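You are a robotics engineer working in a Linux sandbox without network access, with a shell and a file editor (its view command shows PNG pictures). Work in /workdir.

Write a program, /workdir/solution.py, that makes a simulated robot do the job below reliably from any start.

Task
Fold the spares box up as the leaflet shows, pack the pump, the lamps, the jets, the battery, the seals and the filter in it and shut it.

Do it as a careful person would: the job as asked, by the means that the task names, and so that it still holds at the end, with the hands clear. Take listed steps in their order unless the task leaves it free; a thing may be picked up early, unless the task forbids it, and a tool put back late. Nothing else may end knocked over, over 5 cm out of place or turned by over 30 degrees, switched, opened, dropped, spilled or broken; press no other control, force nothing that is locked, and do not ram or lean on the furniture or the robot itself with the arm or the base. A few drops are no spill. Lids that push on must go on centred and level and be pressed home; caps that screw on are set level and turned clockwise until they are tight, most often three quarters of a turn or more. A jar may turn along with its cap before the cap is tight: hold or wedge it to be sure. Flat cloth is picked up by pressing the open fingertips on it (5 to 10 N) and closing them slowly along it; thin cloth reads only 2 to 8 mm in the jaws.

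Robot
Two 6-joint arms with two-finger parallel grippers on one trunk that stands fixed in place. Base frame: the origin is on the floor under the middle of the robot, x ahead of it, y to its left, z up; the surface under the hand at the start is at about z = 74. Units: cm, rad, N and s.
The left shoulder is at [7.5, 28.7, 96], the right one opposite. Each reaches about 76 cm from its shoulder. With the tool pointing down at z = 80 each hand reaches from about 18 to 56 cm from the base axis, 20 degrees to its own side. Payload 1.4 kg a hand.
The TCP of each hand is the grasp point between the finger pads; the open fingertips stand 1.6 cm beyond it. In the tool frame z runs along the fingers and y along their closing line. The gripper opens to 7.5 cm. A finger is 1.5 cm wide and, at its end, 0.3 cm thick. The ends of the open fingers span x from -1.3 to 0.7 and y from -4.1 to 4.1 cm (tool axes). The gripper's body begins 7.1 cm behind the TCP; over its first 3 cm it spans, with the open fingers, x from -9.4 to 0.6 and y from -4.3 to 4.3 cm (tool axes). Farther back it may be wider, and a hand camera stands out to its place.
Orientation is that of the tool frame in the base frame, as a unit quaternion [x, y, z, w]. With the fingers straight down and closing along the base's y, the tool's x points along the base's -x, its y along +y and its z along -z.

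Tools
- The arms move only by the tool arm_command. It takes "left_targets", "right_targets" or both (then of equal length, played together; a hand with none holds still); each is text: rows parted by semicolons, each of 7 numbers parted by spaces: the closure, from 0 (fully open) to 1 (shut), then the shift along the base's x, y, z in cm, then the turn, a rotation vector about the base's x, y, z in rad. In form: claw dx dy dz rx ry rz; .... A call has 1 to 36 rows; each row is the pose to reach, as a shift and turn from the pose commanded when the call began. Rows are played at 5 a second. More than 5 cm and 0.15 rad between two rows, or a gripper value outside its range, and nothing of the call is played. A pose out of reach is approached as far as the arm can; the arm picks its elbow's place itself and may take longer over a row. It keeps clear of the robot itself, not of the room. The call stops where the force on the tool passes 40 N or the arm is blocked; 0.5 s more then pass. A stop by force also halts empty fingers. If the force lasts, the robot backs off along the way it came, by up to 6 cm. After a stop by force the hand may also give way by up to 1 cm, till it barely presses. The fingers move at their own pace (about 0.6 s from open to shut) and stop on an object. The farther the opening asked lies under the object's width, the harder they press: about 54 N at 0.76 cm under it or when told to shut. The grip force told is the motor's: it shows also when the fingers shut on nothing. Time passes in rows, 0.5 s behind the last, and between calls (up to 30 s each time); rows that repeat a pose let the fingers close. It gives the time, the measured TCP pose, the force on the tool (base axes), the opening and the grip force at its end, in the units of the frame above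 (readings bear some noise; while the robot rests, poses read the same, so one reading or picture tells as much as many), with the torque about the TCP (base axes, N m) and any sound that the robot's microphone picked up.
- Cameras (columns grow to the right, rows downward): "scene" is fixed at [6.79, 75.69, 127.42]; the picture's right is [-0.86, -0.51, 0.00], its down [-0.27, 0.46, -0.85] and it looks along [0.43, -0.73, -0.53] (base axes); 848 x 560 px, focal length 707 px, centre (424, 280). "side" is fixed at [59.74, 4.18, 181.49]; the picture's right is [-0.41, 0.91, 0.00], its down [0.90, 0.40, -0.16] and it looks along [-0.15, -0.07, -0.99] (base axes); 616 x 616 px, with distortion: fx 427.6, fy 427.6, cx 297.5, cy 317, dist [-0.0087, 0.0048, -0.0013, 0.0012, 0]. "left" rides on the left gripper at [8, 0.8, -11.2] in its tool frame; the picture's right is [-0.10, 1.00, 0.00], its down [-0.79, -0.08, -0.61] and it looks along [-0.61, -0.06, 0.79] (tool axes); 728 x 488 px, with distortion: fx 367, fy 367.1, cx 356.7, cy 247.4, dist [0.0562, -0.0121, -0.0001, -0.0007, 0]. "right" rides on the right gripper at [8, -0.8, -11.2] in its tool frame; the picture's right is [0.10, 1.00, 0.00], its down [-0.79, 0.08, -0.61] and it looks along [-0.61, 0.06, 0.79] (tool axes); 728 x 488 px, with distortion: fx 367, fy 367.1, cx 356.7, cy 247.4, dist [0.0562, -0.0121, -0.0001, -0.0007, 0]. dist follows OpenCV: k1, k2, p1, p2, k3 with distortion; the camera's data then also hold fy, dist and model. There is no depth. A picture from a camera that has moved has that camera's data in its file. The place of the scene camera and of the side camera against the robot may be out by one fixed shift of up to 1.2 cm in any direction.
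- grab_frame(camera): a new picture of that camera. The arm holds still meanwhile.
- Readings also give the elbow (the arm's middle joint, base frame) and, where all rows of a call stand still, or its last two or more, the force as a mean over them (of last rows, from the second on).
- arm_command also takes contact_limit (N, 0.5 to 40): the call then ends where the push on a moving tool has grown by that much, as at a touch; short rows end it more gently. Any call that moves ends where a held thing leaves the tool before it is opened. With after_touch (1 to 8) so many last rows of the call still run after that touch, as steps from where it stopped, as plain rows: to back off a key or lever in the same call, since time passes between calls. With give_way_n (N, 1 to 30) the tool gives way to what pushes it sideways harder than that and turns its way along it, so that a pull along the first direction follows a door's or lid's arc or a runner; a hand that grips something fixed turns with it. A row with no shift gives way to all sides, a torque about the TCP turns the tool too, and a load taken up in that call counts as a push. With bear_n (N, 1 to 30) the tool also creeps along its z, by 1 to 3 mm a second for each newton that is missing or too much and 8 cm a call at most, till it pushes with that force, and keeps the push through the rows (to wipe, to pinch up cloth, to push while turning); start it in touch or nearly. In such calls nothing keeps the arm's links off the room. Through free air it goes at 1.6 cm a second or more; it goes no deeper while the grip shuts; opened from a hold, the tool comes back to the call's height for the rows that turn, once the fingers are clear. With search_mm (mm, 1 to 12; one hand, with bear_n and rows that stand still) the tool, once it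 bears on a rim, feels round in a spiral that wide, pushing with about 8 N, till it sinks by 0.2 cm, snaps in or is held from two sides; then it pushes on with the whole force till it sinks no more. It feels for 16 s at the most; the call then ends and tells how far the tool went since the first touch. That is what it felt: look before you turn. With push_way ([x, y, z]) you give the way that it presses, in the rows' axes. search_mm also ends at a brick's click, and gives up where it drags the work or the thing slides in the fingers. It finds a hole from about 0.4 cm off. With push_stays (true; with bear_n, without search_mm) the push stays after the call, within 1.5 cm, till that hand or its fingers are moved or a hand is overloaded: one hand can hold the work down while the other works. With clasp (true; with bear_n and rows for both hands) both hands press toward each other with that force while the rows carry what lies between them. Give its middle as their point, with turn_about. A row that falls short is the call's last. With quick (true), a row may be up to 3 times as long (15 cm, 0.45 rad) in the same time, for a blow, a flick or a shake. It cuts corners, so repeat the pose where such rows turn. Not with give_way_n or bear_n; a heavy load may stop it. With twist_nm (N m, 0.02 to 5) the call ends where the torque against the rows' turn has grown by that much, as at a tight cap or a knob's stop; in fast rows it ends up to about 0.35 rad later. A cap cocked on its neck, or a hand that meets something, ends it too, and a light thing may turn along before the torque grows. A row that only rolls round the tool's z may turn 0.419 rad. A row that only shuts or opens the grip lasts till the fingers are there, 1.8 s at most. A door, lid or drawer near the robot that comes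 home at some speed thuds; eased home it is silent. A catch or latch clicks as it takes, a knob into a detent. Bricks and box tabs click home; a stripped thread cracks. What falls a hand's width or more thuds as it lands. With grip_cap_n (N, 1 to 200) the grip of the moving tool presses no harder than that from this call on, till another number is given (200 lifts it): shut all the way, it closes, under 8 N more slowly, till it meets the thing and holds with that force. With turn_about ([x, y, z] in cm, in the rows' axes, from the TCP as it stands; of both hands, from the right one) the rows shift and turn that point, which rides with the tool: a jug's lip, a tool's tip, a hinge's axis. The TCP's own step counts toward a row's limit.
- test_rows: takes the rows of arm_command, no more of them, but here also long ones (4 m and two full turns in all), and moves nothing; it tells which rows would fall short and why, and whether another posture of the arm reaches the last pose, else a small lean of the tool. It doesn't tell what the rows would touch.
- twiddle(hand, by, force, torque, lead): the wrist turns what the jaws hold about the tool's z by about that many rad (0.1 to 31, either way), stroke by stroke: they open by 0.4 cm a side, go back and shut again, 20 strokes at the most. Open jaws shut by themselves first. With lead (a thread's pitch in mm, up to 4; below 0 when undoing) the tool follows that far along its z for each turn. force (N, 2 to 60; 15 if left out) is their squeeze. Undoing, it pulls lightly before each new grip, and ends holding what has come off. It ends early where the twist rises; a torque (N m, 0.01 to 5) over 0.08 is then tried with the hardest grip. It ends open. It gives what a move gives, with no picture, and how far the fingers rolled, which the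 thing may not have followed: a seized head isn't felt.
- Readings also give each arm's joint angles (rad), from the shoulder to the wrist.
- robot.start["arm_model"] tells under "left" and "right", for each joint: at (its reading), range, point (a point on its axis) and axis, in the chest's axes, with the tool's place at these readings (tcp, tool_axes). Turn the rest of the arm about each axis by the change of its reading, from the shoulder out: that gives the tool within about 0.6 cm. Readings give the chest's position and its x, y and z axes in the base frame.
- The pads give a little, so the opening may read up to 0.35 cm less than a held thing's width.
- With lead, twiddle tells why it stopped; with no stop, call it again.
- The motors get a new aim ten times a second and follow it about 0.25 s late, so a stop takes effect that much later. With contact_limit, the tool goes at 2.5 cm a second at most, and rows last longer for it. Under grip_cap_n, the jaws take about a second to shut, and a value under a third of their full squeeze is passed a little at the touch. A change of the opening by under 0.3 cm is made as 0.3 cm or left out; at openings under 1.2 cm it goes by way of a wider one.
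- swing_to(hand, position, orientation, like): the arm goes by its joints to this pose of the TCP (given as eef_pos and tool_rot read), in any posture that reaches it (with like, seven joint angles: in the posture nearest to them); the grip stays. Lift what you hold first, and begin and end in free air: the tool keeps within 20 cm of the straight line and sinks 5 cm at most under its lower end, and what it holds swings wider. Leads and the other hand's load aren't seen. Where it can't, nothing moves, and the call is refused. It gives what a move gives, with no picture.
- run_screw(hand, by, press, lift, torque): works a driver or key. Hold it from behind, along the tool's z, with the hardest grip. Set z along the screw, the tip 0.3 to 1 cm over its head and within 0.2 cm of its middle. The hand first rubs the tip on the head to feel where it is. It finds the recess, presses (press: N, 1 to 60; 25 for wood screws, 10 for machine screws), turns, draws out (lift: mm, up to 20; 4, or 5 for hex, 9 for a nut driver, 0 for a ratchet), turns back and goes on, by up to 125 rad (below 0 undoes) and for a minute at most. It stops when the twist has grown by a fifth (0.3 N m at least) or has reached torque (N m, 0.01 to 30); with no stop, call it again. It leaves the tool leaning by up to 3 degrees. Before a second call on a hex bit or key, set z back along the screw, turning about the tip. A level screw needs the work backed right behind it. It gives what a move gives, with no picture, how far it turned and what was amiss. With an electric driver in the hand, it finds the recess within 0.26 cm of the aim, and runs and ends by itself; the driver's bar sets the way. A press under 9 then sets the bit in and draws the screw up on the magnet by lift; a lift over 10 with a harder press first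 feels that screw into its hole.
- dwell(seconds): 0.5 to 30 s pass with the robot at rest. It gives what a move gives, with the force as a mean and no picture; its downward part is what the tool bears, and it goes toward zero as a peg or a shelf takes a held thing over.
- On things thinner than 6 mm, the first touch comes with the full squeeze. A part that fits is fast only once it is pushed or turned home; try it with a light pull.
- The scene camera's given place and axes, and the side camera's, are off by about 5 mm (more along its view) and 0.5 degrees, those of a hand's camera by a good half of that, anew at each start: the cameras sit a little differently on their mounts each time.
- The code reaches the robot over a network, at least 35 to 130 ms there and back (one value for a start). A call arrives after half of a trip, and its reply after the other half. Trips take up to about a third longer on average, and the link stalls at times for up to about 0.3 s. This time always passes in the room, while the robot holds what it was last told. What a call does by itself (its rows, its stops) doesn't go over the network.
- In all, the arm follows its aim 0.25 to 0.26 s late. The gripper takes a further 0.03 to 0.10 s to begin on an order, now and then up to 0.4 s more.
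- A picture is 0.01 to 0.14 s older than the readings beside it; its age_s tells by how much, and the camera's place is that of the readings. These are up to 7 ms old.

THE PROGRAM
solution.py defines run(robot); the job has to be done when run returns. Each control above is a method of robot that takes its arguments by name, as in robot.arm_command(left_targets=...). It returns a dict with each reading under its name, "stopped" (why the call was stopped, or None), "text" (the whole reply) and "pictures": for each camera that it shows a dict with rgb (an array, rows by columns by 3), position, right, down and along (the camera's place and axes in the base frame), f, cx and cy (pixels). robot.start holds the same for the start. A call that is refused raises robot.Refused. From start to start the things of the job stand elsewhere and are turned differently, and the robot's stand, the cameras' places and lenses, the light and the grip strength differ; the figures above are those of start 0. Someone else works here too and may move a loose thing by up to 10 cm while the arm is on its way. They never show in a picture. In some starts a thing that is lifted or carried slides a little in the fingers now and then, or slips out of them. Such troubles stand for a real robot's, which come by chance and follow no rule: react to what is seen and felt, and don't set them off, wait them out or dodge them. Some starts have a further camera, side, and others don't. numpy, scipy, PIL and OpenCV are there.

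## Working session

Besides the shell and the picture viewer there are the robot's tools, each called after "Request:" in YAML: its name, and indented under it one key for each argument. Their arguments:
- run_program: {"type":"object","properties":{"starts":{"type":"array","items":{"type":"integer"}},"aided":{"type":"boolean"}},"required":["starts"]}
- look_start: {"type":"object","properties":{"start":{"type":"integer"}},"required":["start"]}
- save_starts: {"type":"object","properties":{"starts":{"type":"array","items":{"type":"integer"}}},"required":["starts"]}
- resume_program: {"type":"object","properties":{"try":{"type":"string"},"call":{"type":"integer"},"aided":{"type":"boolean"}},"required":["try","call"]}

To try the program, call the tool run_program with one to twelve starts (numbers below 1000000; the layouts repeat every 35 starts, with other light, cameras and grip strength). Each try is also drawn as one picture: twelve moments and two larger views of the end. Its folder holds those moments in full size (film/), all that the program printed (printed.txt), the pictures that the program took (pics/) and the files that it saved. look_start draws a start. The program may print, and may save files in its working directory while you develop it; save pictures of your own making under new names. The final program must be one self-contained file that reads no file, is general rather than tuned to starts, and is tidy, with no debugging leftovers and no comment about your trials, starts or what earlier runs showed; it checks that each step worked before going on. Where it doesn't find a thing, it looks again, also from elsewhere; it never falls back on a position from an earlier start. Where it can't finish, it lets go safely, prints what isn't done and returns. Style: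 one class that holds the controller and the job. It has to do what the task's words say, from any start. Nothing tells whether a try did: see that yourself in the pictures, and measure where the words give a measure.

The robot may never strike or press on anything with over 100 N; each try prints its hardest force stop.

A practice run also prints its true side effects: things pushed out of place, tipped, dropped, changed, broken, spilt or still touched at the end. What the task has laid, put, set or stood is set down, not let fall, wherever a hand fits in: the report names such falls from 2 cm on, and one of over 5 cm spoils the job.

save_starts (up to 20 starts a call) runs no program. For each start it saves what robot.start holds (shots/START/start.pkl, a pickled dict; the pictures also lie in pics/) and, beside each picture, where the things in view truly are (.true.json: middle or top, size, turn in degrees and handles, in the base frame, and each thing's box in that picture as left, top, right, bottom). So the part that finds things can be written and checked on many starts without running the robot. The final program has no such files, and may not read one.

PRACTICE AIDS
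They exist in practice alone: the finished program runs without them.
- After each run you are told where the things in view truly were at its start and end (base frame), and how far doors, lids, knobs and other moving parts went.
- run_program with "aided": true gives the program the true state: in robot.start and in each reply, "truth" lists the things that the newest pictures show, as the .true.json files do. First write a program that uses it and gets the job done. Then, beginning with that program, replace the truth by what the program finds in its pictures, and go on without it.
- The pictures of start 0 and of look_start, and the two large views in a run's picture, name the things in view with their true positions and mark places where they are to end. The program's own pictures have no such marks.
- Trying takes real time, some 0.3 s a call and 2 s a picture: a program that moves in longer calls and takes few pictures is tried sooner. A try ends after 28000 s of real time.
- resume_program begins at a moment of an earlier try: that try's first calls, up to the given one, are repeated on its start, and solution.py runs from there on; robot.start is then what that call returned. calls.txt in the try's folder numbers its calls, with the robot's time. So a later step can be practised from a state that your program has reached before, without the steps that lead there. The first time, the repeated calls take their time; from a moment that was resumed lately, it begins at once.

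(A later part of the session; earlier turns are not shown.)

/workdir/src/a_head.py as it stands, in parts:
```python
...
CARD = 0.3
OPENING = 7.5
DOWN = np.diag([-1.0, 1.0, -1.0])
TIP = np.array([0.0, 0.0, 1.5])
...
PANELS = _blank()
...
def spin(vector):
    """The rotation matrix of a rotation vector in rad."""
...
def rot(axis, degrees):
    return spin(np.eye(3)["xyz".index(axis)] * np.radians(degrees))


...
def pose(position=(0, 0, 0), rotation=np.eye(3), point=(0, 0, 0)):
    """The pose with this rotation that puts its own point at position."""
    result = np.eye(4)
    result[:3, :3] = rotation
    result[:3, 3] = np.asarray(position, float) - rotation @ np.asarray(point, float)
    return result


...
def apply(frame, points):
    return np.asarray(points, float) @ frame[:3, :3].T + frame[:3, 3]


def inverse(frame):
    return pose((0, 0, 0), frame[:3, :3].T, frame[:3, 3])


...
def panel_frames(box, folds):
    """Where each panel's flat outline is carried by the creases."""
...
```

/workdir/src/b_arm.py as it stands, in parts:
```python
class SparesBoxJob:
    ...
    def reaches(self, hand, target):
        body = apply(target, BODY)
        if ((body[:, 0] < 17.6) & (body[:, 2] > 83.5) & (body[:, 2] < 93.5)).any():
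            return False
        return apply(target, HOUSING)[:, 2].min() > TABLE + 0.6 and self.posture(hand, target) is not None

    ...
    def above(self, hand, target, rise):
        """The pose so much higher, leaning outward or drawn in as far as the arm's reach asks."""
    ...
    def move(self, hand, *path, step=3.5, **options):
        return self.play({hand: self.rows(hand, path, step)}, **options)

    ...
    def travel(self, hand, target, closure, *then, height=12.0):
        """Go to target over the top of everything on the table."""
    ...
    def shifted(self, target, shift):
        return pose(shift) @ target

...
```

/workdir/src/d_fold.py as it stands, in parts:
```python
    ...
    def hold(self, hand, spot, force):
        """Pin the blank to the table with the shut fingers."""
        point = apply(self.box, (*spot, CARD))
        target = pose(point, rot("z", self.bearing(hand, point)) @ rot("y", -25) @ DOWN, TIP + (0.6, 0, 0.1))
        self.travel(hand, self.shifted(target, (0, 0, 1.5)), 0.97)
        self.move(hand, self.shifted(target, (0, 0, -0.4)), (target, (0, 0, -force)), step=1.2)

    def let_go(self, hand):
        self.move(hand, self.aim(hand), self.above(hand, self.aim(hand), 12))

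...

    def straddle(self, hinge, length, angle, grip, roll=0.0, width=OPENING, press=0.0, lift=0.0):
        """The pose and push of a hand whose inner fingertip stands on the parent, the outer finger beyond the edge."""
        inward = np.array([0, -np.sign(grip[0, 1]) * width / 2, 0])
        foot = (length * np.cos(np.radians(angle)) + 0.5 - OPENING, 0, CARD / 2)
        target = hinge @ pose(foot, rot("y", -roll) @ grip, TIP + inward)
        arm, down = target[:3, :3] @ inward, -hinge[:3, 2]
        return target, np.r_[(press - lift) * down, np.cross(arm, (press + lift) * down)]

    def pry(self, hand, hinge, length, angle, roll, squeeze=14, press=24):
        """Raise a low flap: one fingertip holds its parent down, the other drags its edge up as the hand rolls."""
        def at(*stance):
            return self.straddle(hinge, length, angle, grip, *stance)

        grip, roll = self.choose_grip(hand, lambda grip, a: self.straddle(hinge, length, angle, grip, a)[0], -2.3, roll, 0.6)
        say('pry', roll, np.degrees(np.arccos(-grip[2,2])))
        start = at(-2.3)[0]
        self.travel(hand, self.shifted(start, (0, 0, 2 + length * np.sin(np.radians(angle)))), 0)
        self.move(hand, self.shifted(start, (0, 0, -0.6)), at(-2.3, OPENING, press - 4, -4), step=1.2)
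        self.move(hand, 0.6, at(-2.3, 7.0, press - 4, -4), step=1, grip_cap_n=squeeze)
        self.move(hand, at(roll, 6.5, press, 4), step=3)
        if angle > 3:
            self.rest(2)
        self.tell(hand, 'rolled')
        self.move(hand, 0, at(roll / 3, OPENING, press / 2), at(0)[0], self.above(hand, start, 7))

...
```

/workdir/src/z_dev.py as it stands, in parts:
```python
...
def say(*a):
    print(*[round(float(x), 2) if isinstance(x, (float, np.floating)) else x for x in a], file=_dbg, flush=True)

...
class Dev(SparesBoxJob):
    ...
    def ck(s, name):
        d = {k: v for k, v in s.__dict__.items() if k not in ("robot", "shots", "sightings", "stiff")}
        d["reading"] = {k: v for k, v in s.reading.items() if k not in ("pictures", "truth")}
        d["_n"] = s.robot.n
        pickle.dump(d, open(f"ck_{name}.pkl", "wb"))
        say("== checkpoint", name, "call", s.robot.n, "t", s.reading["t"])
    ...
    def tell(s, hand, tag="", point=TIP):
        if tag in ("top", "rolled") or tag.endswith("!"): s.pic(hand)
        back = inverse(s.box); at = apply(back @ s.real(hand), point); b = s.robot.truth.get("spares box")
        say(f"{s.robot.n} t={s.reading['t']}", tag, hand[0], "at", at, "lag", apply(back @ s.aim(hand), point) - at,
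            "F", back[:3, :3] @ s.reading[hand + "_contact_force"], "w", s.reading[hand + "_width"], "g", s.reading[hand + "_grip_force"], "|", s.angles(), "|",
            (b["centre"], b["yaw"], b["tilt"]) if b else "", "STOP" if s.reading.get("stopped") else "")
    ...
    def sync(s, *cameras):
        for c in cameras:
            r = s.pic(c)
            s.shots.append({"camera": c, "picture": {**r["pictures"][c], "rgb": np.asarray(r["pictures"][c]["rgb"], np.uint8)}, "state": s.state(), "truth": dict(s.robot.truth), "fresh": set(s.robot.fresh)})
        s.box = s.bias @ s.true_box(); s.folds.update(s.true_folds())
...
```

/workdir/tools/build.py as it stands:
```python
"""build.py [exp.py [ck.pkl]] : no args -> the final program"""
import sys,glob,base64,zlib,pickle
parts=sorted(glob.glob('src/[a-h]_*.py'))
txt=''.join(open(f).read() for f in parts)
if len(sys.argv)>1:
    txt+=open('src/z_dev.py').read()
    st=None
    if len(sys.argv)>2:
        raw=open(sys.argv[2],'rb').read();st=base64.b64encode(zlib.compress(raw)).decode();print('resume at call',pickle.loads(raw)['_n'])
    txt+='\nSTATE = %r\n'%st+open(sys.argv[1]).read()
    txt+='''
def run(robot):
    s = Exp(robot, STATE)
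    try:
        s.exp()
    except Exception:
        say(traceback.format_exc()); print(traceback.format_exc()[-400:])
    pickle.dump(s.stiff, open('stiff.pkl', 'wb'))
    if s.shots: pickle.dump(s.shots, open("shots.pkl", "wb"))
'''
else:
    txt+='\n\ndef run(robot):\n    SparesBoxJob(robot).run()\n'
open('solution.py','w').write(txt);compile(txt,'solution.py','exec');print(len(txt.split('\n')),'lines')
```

```bash
cd /workdir; cat $(ls -d runs/*|tail -1)/dbg.txt | cut -c1-230
```

```text
122 t=266.7 carried r at [ 9.7  -4.81  7.48] lag [ 0.11 -0.21  0.47] F [ 1.37  1.52 -1.  ] w 5.28 g 0.2 | F+=84 S+=79 | ([37.0, 1.6, 74.2], -1.0, 0) 
123 t=266.7 free r at [ 9.7  -4.81  7.48] lag [ 0.11 -0.21  0.47] F [ 1.37  1.52 -1.  ] w 5.28 g 0.2 | F+=84 S+=79 | ([37.0, 1.6, 74.2], -1.0, 0) 
pry 18.0 0.0
128 t=275.6 rolled r at [-11.86  -3.73   1.27] lag [ 0.28 -0.31  0.04] F [ 1.08  1.42 20.4 ] w 5.28 g 0.0 | F+?=84 S+?=79 S-=7 F-=1 | ([37.1, 1.6, 74.1], -1.0, 0) 
130 t=278.3 free r at [-12.36  -4.21   6.99] lag [0.06 0.21 0.16] F [ 0.69  0.61 -0.6 ] w 7.49 g 0.1 | F+?=84 S+?=79 S-=7 F-=1 | ([37.1, 1.6, 74.1], -1.0, 0) 
pry 42.0 0.0
136 t=288.1 rolled r at [-11.24  -3.82   2.22] lag [ 0.56 -0.03  0.17] F [-0.02  1.   19.7 ] w 4.84 g 14.1 | F+=84 S+?=79 S-=52 F-=1 | ([37.8, 1.8, 74.1], 0.0, 0) 
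138 t=291.4 free r at [-12.71  -4.35   6.81] lag [-0.21  0.36  0.34] F [-0.3 -0.1 -0.9] w 7.49 g 0.0 | F+?=84 S+?=79 S-=26 F-=1 | ([37.8, 1.8, 74.1], 0.0, 0) 
pry 39.0 0.0
144 t=301.4 rolled r at [-10.22  -3.89   1.38] lag [-0.07  0.05  0.89] F [ 1.9  2.3 17.6] w 2.89 g 0.1 | F+=84 S+?=79 S-=103 | ([37.7, 1.8, 74.1], 0.0, 0) 
146 t=304.6 free r at [-11.36  -4.25   6.91] lag [-0.21  0.25  0.24] F [ 0.6 -0.4 -1.5] w 7.49 g 0.0 | F+=84 S+?=79 S-=55 | ([37.7, 1.8, 74.1], 0.0, 0) 
bend 136.0 24.0
151 t=314.1 top r at [-6.78 -3.3   2.88] lag [-1.71 -0.7  -1.13] F [2.8 0.7 7.4] w 0.21 g 59.7 | F+=84 fr=2 S+?=79 bk=-2 S-=131 F-=-2 | ([39.4, 2.3, 74.4], 0.0, 2) 
153 t=317.7 free r at [-11.76  -4.76   8.01] lag [-0.01  0.05 -0.06] F [ 0.79  0.31 -2.1 ] w 5.28 g 0.1 | F+=84 fr=1 S+?=79 bk?=-2 S-=74 F-=-1 | ([39.4, 2.3, 74.2], -1.0, 0) 
bend 136.0 24.0
158 t=326.6 top r at [-8.44 -4.    2.16] lag [-0.06 -0.   -0.41] F [-0.49 -0.61  4.  ] w 0.21 g 59.9 | F+=84 fr=1 S+?=79 S-=135 F-=-1 | ([39.6, 2.1, 74.2], -2.0, 0) 
160 t=330.2 free r at [-10.56  -4.01   7.6 ] lag [0.17 0.12 0.35] F [-0.31  0.19 -1.7 ] w 5.28 g 0.1 | F+=84 fr=1 S+?=79 S-=79 F-=-1 | ([39.7, 2.0, 74.2], -2.0, 0) 
== checkpoint side2 call 160 t 330.2
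162 t=334.3 held l at [ 0.2  17.63  0.7 ] lag [ 0.18  0.27 -0.1 ] F [ 0.35 -1.29 12.4 ] w 0.23 g 0.1 | F+?=84 fr?=1 S+?=79 S-=79 F-=-1 | ([39.7, 2.0, 74.2], -2.0, 0) 
ear plan -1 13.6 152.0
164 t=342.3 pinch r at [ -9.39 -11.64   3.18] lag [0.13 0.12 0.02] F [-1.1  -0.04 -0.2 ] w 0.21 g 60.0 | F+?=84 fr=1 S+?=79 S-=90 F-=14 | ([39.7, 2.0, 74.2], -2.0, 0) 
167 t=351.7 top r at [-8.42 -4.28  3.38] lag [ 0.05 -0.19 -0.18] F [ 0.72 -0.68  0.  ] w 0.21 g 59.6 | F+?=84 fr=1 S+?=79 lid=1 bk=-1 S-=90 F-=151 | ([39.7, 2.0, 74.2], -2.0, 0) 
169 t=355.8 free r at [-6.24 -7.81  7.93] lag [-0.11  0.03  0.27] F [-0.19 -0.41 -0.1 ] w 3.8 g 0.1 | F+?=84 fr=1 S+?=79 S-=79 F-=87 | ([39.7, 2.0, 74.2], -2.0, 0) 
== checkpoint ear2 call 171 t 357.8
```

```bash
cd /workdir; python3 - <<'EOF'
p='/workdir/src/d_fold.py';t=open(p).read()
t=t.replace("def straddle(self, hinge, length, angle, grip,","def straddle(self, hinge, edge, grip,")
t=t.replace("(length * np.cos(np.radians(angle)) + 0.5 - OPENING","(edge[0] + 0.5 - OPENING")
t=t.replace("def pry(self, hand, hinge, length, angle, roll,","def pry(self, hand, hinge, edge, roll,")
t=t.replace("self.straddle(hinge, length, angle, grip,","self.straddle(hinge, edge, grip,")
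t=t.replace("2 + length * np.sin(np.radians(angle))","2 + edge[2]").replace("if angle > 3:","if edge[2] > 0.3:")
t+='''
    def edge(self, name, hinge, along):
        """Where the middle of a flap's free edge is in a crease's frame."""
        _, point, axis, outline = PANELS[name]
        outward = np.array([-axis[1], axis[0]])
        length = ((np.array(outline) - point) @ outward).max()
        place = (*(point + length * outward + along * np.abs(axis)), CARD / 2)
        return apply(inverse(hinge) @ panel_frames(self.box, self.folds)[name], place)

    def rolling(self, grip, front, bend, width, tilt, force, reach=3.7, slant=0.0):
        """The pose and push of a hand whose inner fingertip bears on the inner wall's outer face."""
        folds = {**self.folds, "front": front, "top": bend, "inner": bend}
        frame, hinge = panel_frames(self.box, folds)["inner"], self.hinge("front", 0)
        inward = np.array([0, -np.sign(grip[0, 1]) * (width / 2 + 0.15), 0])
        turn = hinge[:3, :3] @ rot("y", tilt) @ grip
        push = force * spin(np.radians(slant) * hinge[:3, 1]) @ frame[:3, 2]
        return (pose(apply(frame, (0, -14.15 - reach, -0.15)), turn, TIP + inward), np.r_[push, np.cross(turn @ inward, push)])

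    def roll_front(self, hand):
        hinge = self.hinge("front", 0)
        grip = rot("z", 90) @ DOWN
        grip = grip if self.reaches(hand, hinge @ pose((9, 0, 3), grip, TIP)) else rot("z", -90) @ DOWN
        front, bend = self.folds["front"], (self.folds["top"] + self.folds["inner"]) / 2
        edge = self.edge("inner", hinge, 0)
        total = front + 2 * bend
        tilt = np.interp(total, (30, 90), (40, 22))
        under = hinge @ pose((edge[0] + 0.3, 0, max(0.5, edge[2] - 1.8)), rot("y", tilt) @ grip, TIP)
        outside = self.shifted(under, 1.5 * hinge[:3, 0])
        self.travel(hand, self.above(hand, outside, 3), 0.98, outside, under)
        self.tell(hand, 'under!')
        path = []
        for share in np.linspace(0, 1, 7)[1:]:
            f, b = front + share * (75 - front), bend + share * max(0, 25 - bend)
            total = f + 2 * b
            path.append(self.rolling(grip, f, b, 0.1, np.interp(total, (30, 90), (40, 22)), 3.5, slant=-np.interp(total, (20, 70), (35, 0))))
        for e in path:
            self.move(hand, e, step=1.5); self.tell(hand, 'up!')
        path = []
        for share in np.linspace(0, 1, 5)[1:]:
            path += [1 - 6.5 * share / OPENING, self.rolling(grip, 75 + 15 * share, b + 5 * share, 6.5 * share, 22, 4)]
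        self.move(hand, *path, step=1.5); self.tell(hand, 'open!')
        for bend in (40, 48, 56):
            self.move(hand, self.rolling(grip, 90, bend, 6.5, 22, 6), step=1.5); self.tell(hand, 'down!')
        self.ck('down')
        for bend, tilt in ((57, 20), (63, 17), (70, 12), (77, 8), (84, 3), (90, 0)):
            target = self.rolling(grip, 90, bend, 0, tilt, 0)[0]
            width = max(0.9, (8.3 + apply(inverse(self.box) @ target, TIP)[1] - 0.15) / np.cos(np.radians(tilt)))
            target, push = self.rolling(grip, 90, bend, width, tilt, 6)
            self.move(hand, 1 - width / OPENING, (target, (0, 0, min(-2, push[2]))), step=1.5, grip_cap_n=30); self.tell(hand, 'close!')
        self.move(hand, 0.95, (target, (0, 0, -6)), 0.95); self.tell(hand, 'shut!')
        self.move(hand, 0.6, target, target, self.above(hand, target, 8))
'''
open(p,'w').write(t)
EOF
cat > exp/x11.py <<'EOF'
class Exp(Dev):
    def exp(s):
        h='right';s.sync(h)
        for k in range(4):
            H=s.hinge('top',0);e=s.edge('inner',H,0);say('edge',e)
            if e[2]>1.7:break
            s.pry(h,H,e,25 if e[2]<0.3 else 40);s.sync(h);s.tell(h,'free')
        s.hold('left',(-3,5),18);s.tell('left','held')
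        s.ck('fheld')
        s.roll_front(h);s.sync(h);s.tell(h,'free')
        s.let_go('left');s.sync('scene');s.ck('front')
EOF
python3 tools/build.py exp/x11.py runs/032_start10/ck_ear2.pkl
```

```text
resume at call 171
985 lines
```

Request:
resume_program:
  try: "runs/032_start10"
  call: 171
  aided: true

```text
start 10: the program ran to its end; ended at 430 s after 71 calls; force stops 0; side effects: none; picture: runs/033_start10/film.png
truly, at the start (base frame, cm): spares box middle [34.9, 1.3, 74.1], turned -9.0 degrees; pump middle [64.8, 42.1, 75.0], turned -92.0 degrees; spares box inside top [34.9, 1.5, 74.3], turned -9.0 degrees; lamps middle [21.8, 36.0, 74.8], turned 100.0 degrees; jets middle [48.6, 41.2, 74.9], turned -56.0 degrees; battery middle [47.7, -23.5, 75.0], turned -49.0 degrees; seals middle [22.6, -26.4, 74.8], turned 124.0 degrees; filter middle [32.2, -39.1, 75.0], turned -131.0 degrees; spares box left back ear middle [23.9, 13.9, 74.1], turned to 0.0 degrees (shut 90.0, open 0.0); spares box back wall middle [36.5, 12.0, 74.1], turned to -0.0 degrees (shut 90.0, open 0.0); spares box left lid wing middle [26.5, 24.3, 74.1], turned to 0.0 degrees (shut 90.0, open 0.0); spares box lid middle [38.1, 22.2, 74.1], turned to 0.0 degrees (shut 90.0, open 0.0); spares box left side middle [22.2, 3.3, 74.1], turned to 0.0 degrees (shut 90.0, open 0.0); spares box lid flap middle [39.6, 32.0, 74.1], turned to 0.0 degrees (shut 90.0, open 0.0); spares box right back ear middle [49.2, 10.0, 74.1], turned to 0.0 degrees (shut 90.0, open 0.0); spares box right lid wing middle [49.7, 20.8, 74.1], turned to 0.0 degrees (shut 90.0, open 0.0)
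truly, at the end (base frame, cm): spares box middle [39.8, 2.0, 74.1], turned -2.0 degrees; pump middle [64.8, 42.1, 75.0], turned -92.0 degrees; spares box inside top [39.8, 2.2, 74.3], turned -2.0 degrees; lamps middle [21.8, 36.0, 74.8], turned 100.0 degrees; jets middle [48.6, 41.2, 74.9], turned -56.0 degrees; battery middle [47.7, -23.5, 75.0], turned -49.0 degrees; seals middle [22.6, -26.4, 74.8], turned 124.0 degrees; filter middle [32.2, -39.1, 75.0], turned -131.0 degrees; spares box right front ear middle [47.3, -6.4, 77.3], turned to 84.2 degrees (shut 90.0, open 0.0); spares box left front ear middle [31.7, -5.7, 77.3], turned to 86.4 degrees (shut 90.0, open 0.0); spares box front wall middle [39.4, -8.8, 74.2], turned to 0.0 degrees (shut 90.0, open 0.0); spares box wall top middle [39.3, -11.8, 74.2], turned to 2.1 degrees (shut 90.0, open 0.0); spares box left back ear middle [29.5, 13.1, 76.7], turned to -0.3 degrees (shut 90.0, open 0.0); spares box left side middle [29.1, 2.4, 76.8], turned to 79.0 degrees (shut 90.0, open 0.0); spares box inner wall middle [39.2, -14.7, 74.2], turned to -1.4 degrees (shut 90.0, open 0.0); spares box back wall middle [40.1, 12.8, 74.2], turned to 0.1 degrees (shut 90.0, open 0.0)
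truly, parts that move: spares box left back ear turns from 90 (shut) to 0 (open) degrees: 0 at the start, -0.3 to 0.5 on the way, -0.3 at the end; spares box back wall turns from 90 (shut) to 0 (open) degrees: -0 at the start, -1.8 to 0.2 on the way, 0.1 at the end; spares box left lid wing turns from 90 (shut) to 0 (open) degrees: 0 at the start, 0 to 0.3 on the way, 0.3 at the end; spares box lid turns from 90 (shut) to 0 (open) degrees: 0 at the start, 0 to 1 on the way, 0 at the end; spares box left side turns from 90 (shut) to 0 (open) degrees: 0 at the start, 0 to 134.6 on the way, 79 at the end; spares box lid flap turns from 90 (shut) to 0 (open) degrees: 0 at the start, 0 to 0.1 on the way, 0.1 at the end; spares box right back ear turns from 90 (shut) to 0 (open) degrees: 0 at the start, -0.3 to 0 on the way, -0.3 at the end; spares box right lid wing turns from 90 (shut) to 0 (open) degrees: 0 at the start, 0 to 0.2 on the way, 0.2 at the end
```

```bash
cd /workdir; cat $(ls -d runs/*|tail -1)/dbg.txt | cut -c1-230
```

```text
edge [ 5.68 -0.   -0.  ]
pry 25.0 0.0
177 t=365.2 rolled r at [  0.4  -14.94   1.59] lag [-0.34 -0.09  0.16] F [ 0.09  0.2  18.1 ] w 5.95 g 0.0 | F-=87 S-?=79 top=2 in=-1 F+=101 | ([39.7, 2.1, 74.2], -2.0, 0) 
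179 t=368.3 free r at [  0.17 -16.01   7.11] lag [-0.16  0.02  0.13] F [-1.18 -0.54 -0.4 ] w 7.49 g 0.1 | F-=87 S-?=79 top=2 in=-1 F+=84 | ([39.7, 2.1, 74.2], -2.0, 0) 
edge [ 5.68 -0.    0.05]
pry 25.0 0.0
184 t=375.3 rolled r at [  0.4  -14.54   1.18] lag [-0.35 -0.51  0.48] F [-1.1  -0.04 17.1 ] w 4.29 g 0.0 | F-=86 S-?=79 top=2 in=-1 F+=95 | ([39.7, 2.0, 74.2], -2.0, 0) 
186 t=378.4 free r at [  0.13 -15.97   7.11] lag [-0.14  0.18  0.04] F [-0.31  0.29 -1.8 ] w 7.49 g 0.1 | F-=86 S-?=79 top=2 in=-1 F+=84 | ([39.7, 2.0, 74.2], -2.0, 0) 
edge [ 5.68 -0.    0.1 ]
pry 25.0 0.0
191 t=385.2 rolled r at [  0.15 -14.73   1.24] lag [-0.09 -0.32  0.42] F [-0.59 -0.42 17.7 ] w 4.39 g 0.1 | F-=86 S-?=79 top=2 in=-1 F+=95 | ([39.7, 2.0, 74.2], -2.0, 0) 
193 t=388.3 free r at [ -0.22 -16.25   6.92] lag [0.22 0.35 0.23] F [ 0.7  -0.08 -0.3 ] w 7.49 g 0.0 | F-=86 S-?=79 top=2 in=-1 F+=84 | ([39.7, 2.0, 74.2], -2.0, 0) 
edge [5.68 0.   0.09]
pry 25.0 0.0
198 t=394.9 rolled r at [  0.09 -15.12   1.3 ] lag [-0.04  0.08  0.37] F [ 0.06  1.1  17.7 ] w 4.86 g 0.1 | F-=86 S-?=79 top=2 in=-1 F+=92 | ([39.8, 2.0, 74.2], -2.0, 0) 
200 t=398.0 free r at [ -0.2  -16.08   6.75] lag [0.1  0.18 0.4 ] F [-0.89 -0.33 -0.1 ] w 7.46 g 0.1 | F-=86 S-?=79 top=2 in=-1 F+=84 | ([39.8, 2.0, 74.2], -2.0, 0) 
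202 t=402.0 held l at [-2.97  4.87  0.67] lag [-0.3   0.32 -0.38] F [-0.   0.1 22.4] w 0.23 g 0.0 | F-=86 S-=79 top=2 in=-1 F+=84 | ([39.8, 2.0, 74.1], -2.0, 0) 
== checkpoint fheld call 202 t 402.0
204 t=405.2 under! r at [  0.57 -20.11   1.28] lag [-0.57  0.66 -0.63] F [-0.35 -1.51  3.  ] w 3.56 g 0.0 | F-=86 S-=79 top=2 in=-1 F+?=84 | ([39.8, 2.0, 74.1], -2.0, 0) 
206 t=406.8 up! r at [ -0.11 -16.44   3.38] lag [ 0.11 -1.27 -0.94] F [ 2.    0.17 -1.4 ] w 0.81 g 0.1 | F-=86 S-=79 top=2 in=-1 F+=84 | ([39.8, 2.0, 74.1], -2.0, 0) 
208 t=407.9 up! r at [ -0.05 -15.24   5.76] lag [ 0.04 -1.41 -0.85] F [ 0.74 -1.17 -0.1 ] w 0.21 g 0.0 | F-=86 S-=79 top=2 in=-1 F+=84 | ([39.8, 2.0, 74.1], -2.0, 0) 
210 t=408.9 up! r at [ -0.02 -13.54   7.71] lag [ 0.02 -1.4  -0.74] F [-1.46 -1.15  0.5 ] w 0.21 g 0.0 | F-=86 S-=79 top=2 in=-1 F+=84 | ([39.8, 2.0, 74.1], -2.0, 0) 
212 t=410.2 up! r at [ -0.01 -11.31   8.82] lag [ 0.01 -1.43 -0.41] F [ 0.01 -0.2  -1.1 ] w 0.21 g 0.0 | F-=86 S-=79 top=2 in=-1 F+=84 | ([39.8, 2.0, 74.1], -2.0, 0) 
214 t=411.2 up! r at [ 0.19 -8.98  9.73] lag [-0.19 -1.27 -0.6 ] F [-0.5  -0.12 -0.2 ] w 0.21 g 0.0 | F-=86 S-=79 top=2 in=-1 F+=84 | ([39.8, 2.0, 74.1], -2.0, 0) 
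216 t=412.3 up! r at [ 0.12 -6.79  9.02] lag [-0.12 -0.93  0.06] F [-0.88 -0.63 -0.1 ] w 0.21 g 0.1 | F-=86 S-=79 top=2 in=-1 F+=84 | ([39.8, 2.0, 74.1], -2.0, 0) 
218 t=413.7 open! r at [-0.16 -7.74  6.37] lag [ 0.16 -0.17  0.52] F [-0.77 -0.83  0.9 ] w 6.5 g 0.1 | F-=86 S-=79 top=2 in=-1 F+=84 | ([39.8, 2.0, 74.1], -2.0, 0) 
220 t=414.7 down! r at [-0.39 -8.42  4.06] lag [0.39 1.15 1.59] F [-2.95 -1.5   0.6 ] w 6.5 g 0.1 | F-=86 S-=79 top=2 in=-1 F+=84 | ([39.8, 2.0, 74.1], -2.0, 0) 
222 t=415.8 down! r at [-0.74 -8.99  2.75] lag [0.74 1.9  1.81] F [ 0.21 -0.29  0.5 ] w 6.5 g 0.1 | F-=86 S-=79 top=2 in=-1 F+=84 | ([39.8, 2.0, 74.1], -2.0, 0) 
224 t=416.8 down! r at [-0.98 -9.68  1.54] lag [0.98 2.48 1.93] F [0.29 0.41 0.6 ] w 6.5 g 0.0 | F-=86 S-=79 top=2 in=-1 F+=84 | ([39.8, 2.0, 74.1], -2.0, 0) 
== checkpoint down call 224 t 416.8
226 t=418.3 close! r at [-0.49 -7.49  2.21] lag [0.49 1.3  1.63] F [ 1.28  0.55 -0.1 ] w 4.21 g 0.1 | F-=86 S-=79 top=2 in=-1 F+=84 | ([39.8, 2.0, 74.1], -2.0, 0) 
228 t=419.7 close! r at [-0.45 -7.45  1.97] lag [0.45 1.12 1.27] F [-0.27 -0.81  0.8 ] w 3.8 g 0.1 | F-=86 S-=79 top=2 in=-1 F+=84 | ([39.8, 2.0, 74.1], -2.0, 0) 
230 t=420.8 close! r at [-0.33 -7.34  1.88] lag [0.33 0.74 0.82] F [-2.77 -1.   -0.2 ] w 3.3 g 0.0 | F-=86 S-=79 top=2 in=-1 F+=84 | ([39.8, 2.0, 74.1], -2.0, 0) 
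232 t=421.8 close! r at [-0.01 -7.41  1.68] lag [0.01 0.46 0.56] F [-1.07 -0.94  0.  ] w 2.39 g 0.2 | F-=86 S-=79 top=2 in=-1 F+=84 | ([39.8, 2.0, 74.1], -2.0, 0) 
234 t=422.9 close! r at [ 0.07 -7.64  1.66] lag [-0.07  0.29  0.27] F [ 0.58  0.62 -0.6 ] w 1.59 g 0.1 | F-=86 S-=79 top=2 in=-1 F+=84 | ([39.8, 2.0, 74.1], -2.0, 0) 
236 t=423.8 close! r at [ 0.08 -7.95  1.46] lag [-0.08  0.18  0.31] F [ 2.03  2.07 -0.7 ] w 1.22 g 2.1 | F-=86 S-=79 top=2 in=-1 F+=84 | ([39.8, 2.0, 74.1], -2.0, 0) 
238 t=425.2 shut! r at [-0.21 -8.29  0.63] lag [0.21 0.52 1.14] F [-0.3   0.09 -0.3 ] w 0.39 g 0.0 | F-=86 S-=79 top=2 in=-1 F+=84 | ([39.8, 2.0, 74.1], -2.0, 0) 
240 t=427.1 free r at [-0.02 -7.91  9.36] lag [0.02 0.14 0.41] F [-1.07 -0.84 -0.3 ] w 2.99 g 0.1 | F-=86 S-=79 top=2 in=-1 F+=84 | ([39.8, 2.0, 74.1], -2.0, 0) 
== checkpoint front call 242 t 429.5
```

```bash
cd /workdir && ls -la . src exp tools && ls runs | tail -40
```

```text
.:
total 104
drwxr-xr-x 11 agent agent  4096 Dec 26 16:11 .
drwxr-xr-x 22 root  root   4096 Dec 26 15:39 ..
drwxr-xr-x  2 agent agent  4096 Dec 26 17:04 exp
drwxr-xr-x  2 agent agent  4096 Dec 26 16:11 old
drwxr-xr-x  2 agent agent  4096 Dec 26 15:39 pics
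drwxr-xr-x 33 agent agent  4096 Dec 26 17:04 runs
drwxr-xr-x 42 agent agent  4096 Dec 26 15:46 shots
-rw-r--r--  1 agent agent 56980 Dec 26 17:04 solution.py
drwxr-xr-x  2 agent agent  4096 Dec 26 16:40 src
drwxr-xr-x  3 agent agent  4096 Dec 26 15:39 start0
drwxr-xr-x  2 agent agent  4096 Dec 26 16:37 tmp
drwxr-xr-x  2 agent agent  4096 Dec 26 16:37 tools

exp:
total 52
drwxr-xr-x  2 agent agent 4096 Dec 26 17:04 .
drwxr-xr-x 11 agent agent 4096 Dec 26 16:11 ..
-rw-r--r--  1 agent agent 2565 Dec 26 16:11 x1.py
-rw-r--r--  1 agent agent  513 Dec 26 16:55 x10.py
-rw-r--r--  1 agent agent  442 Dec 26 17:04 x11.py
-rw-r--r--  1 agent agent 1134 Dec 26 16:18 x2.py
-rw-r--r--  1 agent agent 1133 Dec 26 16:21 x3.py
-rw-r--r--  1 agent agent 2589 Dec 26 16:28 x4.py
-rw-r--r--  1 agent agent 1874 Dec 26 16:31 x5.py
-rw-r--r--  1 agent agent 2691 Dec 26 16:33 x6.py
-rw-r--r--  1 agent agent 1390 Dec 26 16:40 x7.py
-rw-r--r--  1 agent agent  949 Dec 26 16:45 x8.py
-rw-r--r--  1 agent agent  737 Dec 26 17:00 x9.py

src:
total 72
drwxr-xr-x  2 agent agent  4096 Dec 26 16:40 .
drwxr-xr-x 11 agent agent  4096 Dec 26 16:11 ..
-rw-r--r--  1 agent agent  8692 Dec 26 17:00 a_head.py
-rw-r--r--  1 agent agent 12025 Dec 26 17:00 b_arm.py
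-rw-r--r--  1 agent agent 16441 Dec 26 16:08 c_see.py
-rw-r--r--  1 agent agent 10261 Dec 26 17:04 d_fold.py
-rw-r--r--  1 agent agent  4839 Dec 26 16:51 z_dev.py

tools:
total 44
drwxr-xr-x  2 agent agent 4096 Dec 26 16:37 .
drwxr-xr-x 11 agent agent 4096 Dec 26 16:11 ..
-rw-r--r--  1 agent agent  937 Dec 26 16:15 build.py
-rw-r--r--  1 agent agent 1920 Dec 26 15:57 calib1.py
-rw-r--r--  1 agent agent 1524 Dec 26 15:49 cam.py
-rw-r--r--  1 agent agent 3765 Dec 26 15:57 flatfit.py
-rw-r--r--  1 agent agent 1697 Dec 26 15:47 kin.py
-rw-r--r--  1 agent agent  830 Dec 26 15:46 montage.py
-rw-r--r--  1 agent agent  355 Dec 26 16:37 off.py
-rw-r--r--  1 agent agent  661 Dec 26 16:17 stiff.py
-rw-r--r--  1 agent agent 1139 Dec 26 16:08 t1.py
003_start0
004_start16
005_start0
006_start16
007_start1
008_start1
009_start10
010_start10
011_start10
012_start10
013_start10
014_start10
015_start10
016_start10
017_start10
018_start10
019_start10
020_start10
021_start10
022_start10
023_start10
024_start10
025_start10
026_start10
027_start10
028_start10
029_start10
030_start10
031_start10
032_start10
033_start10
```

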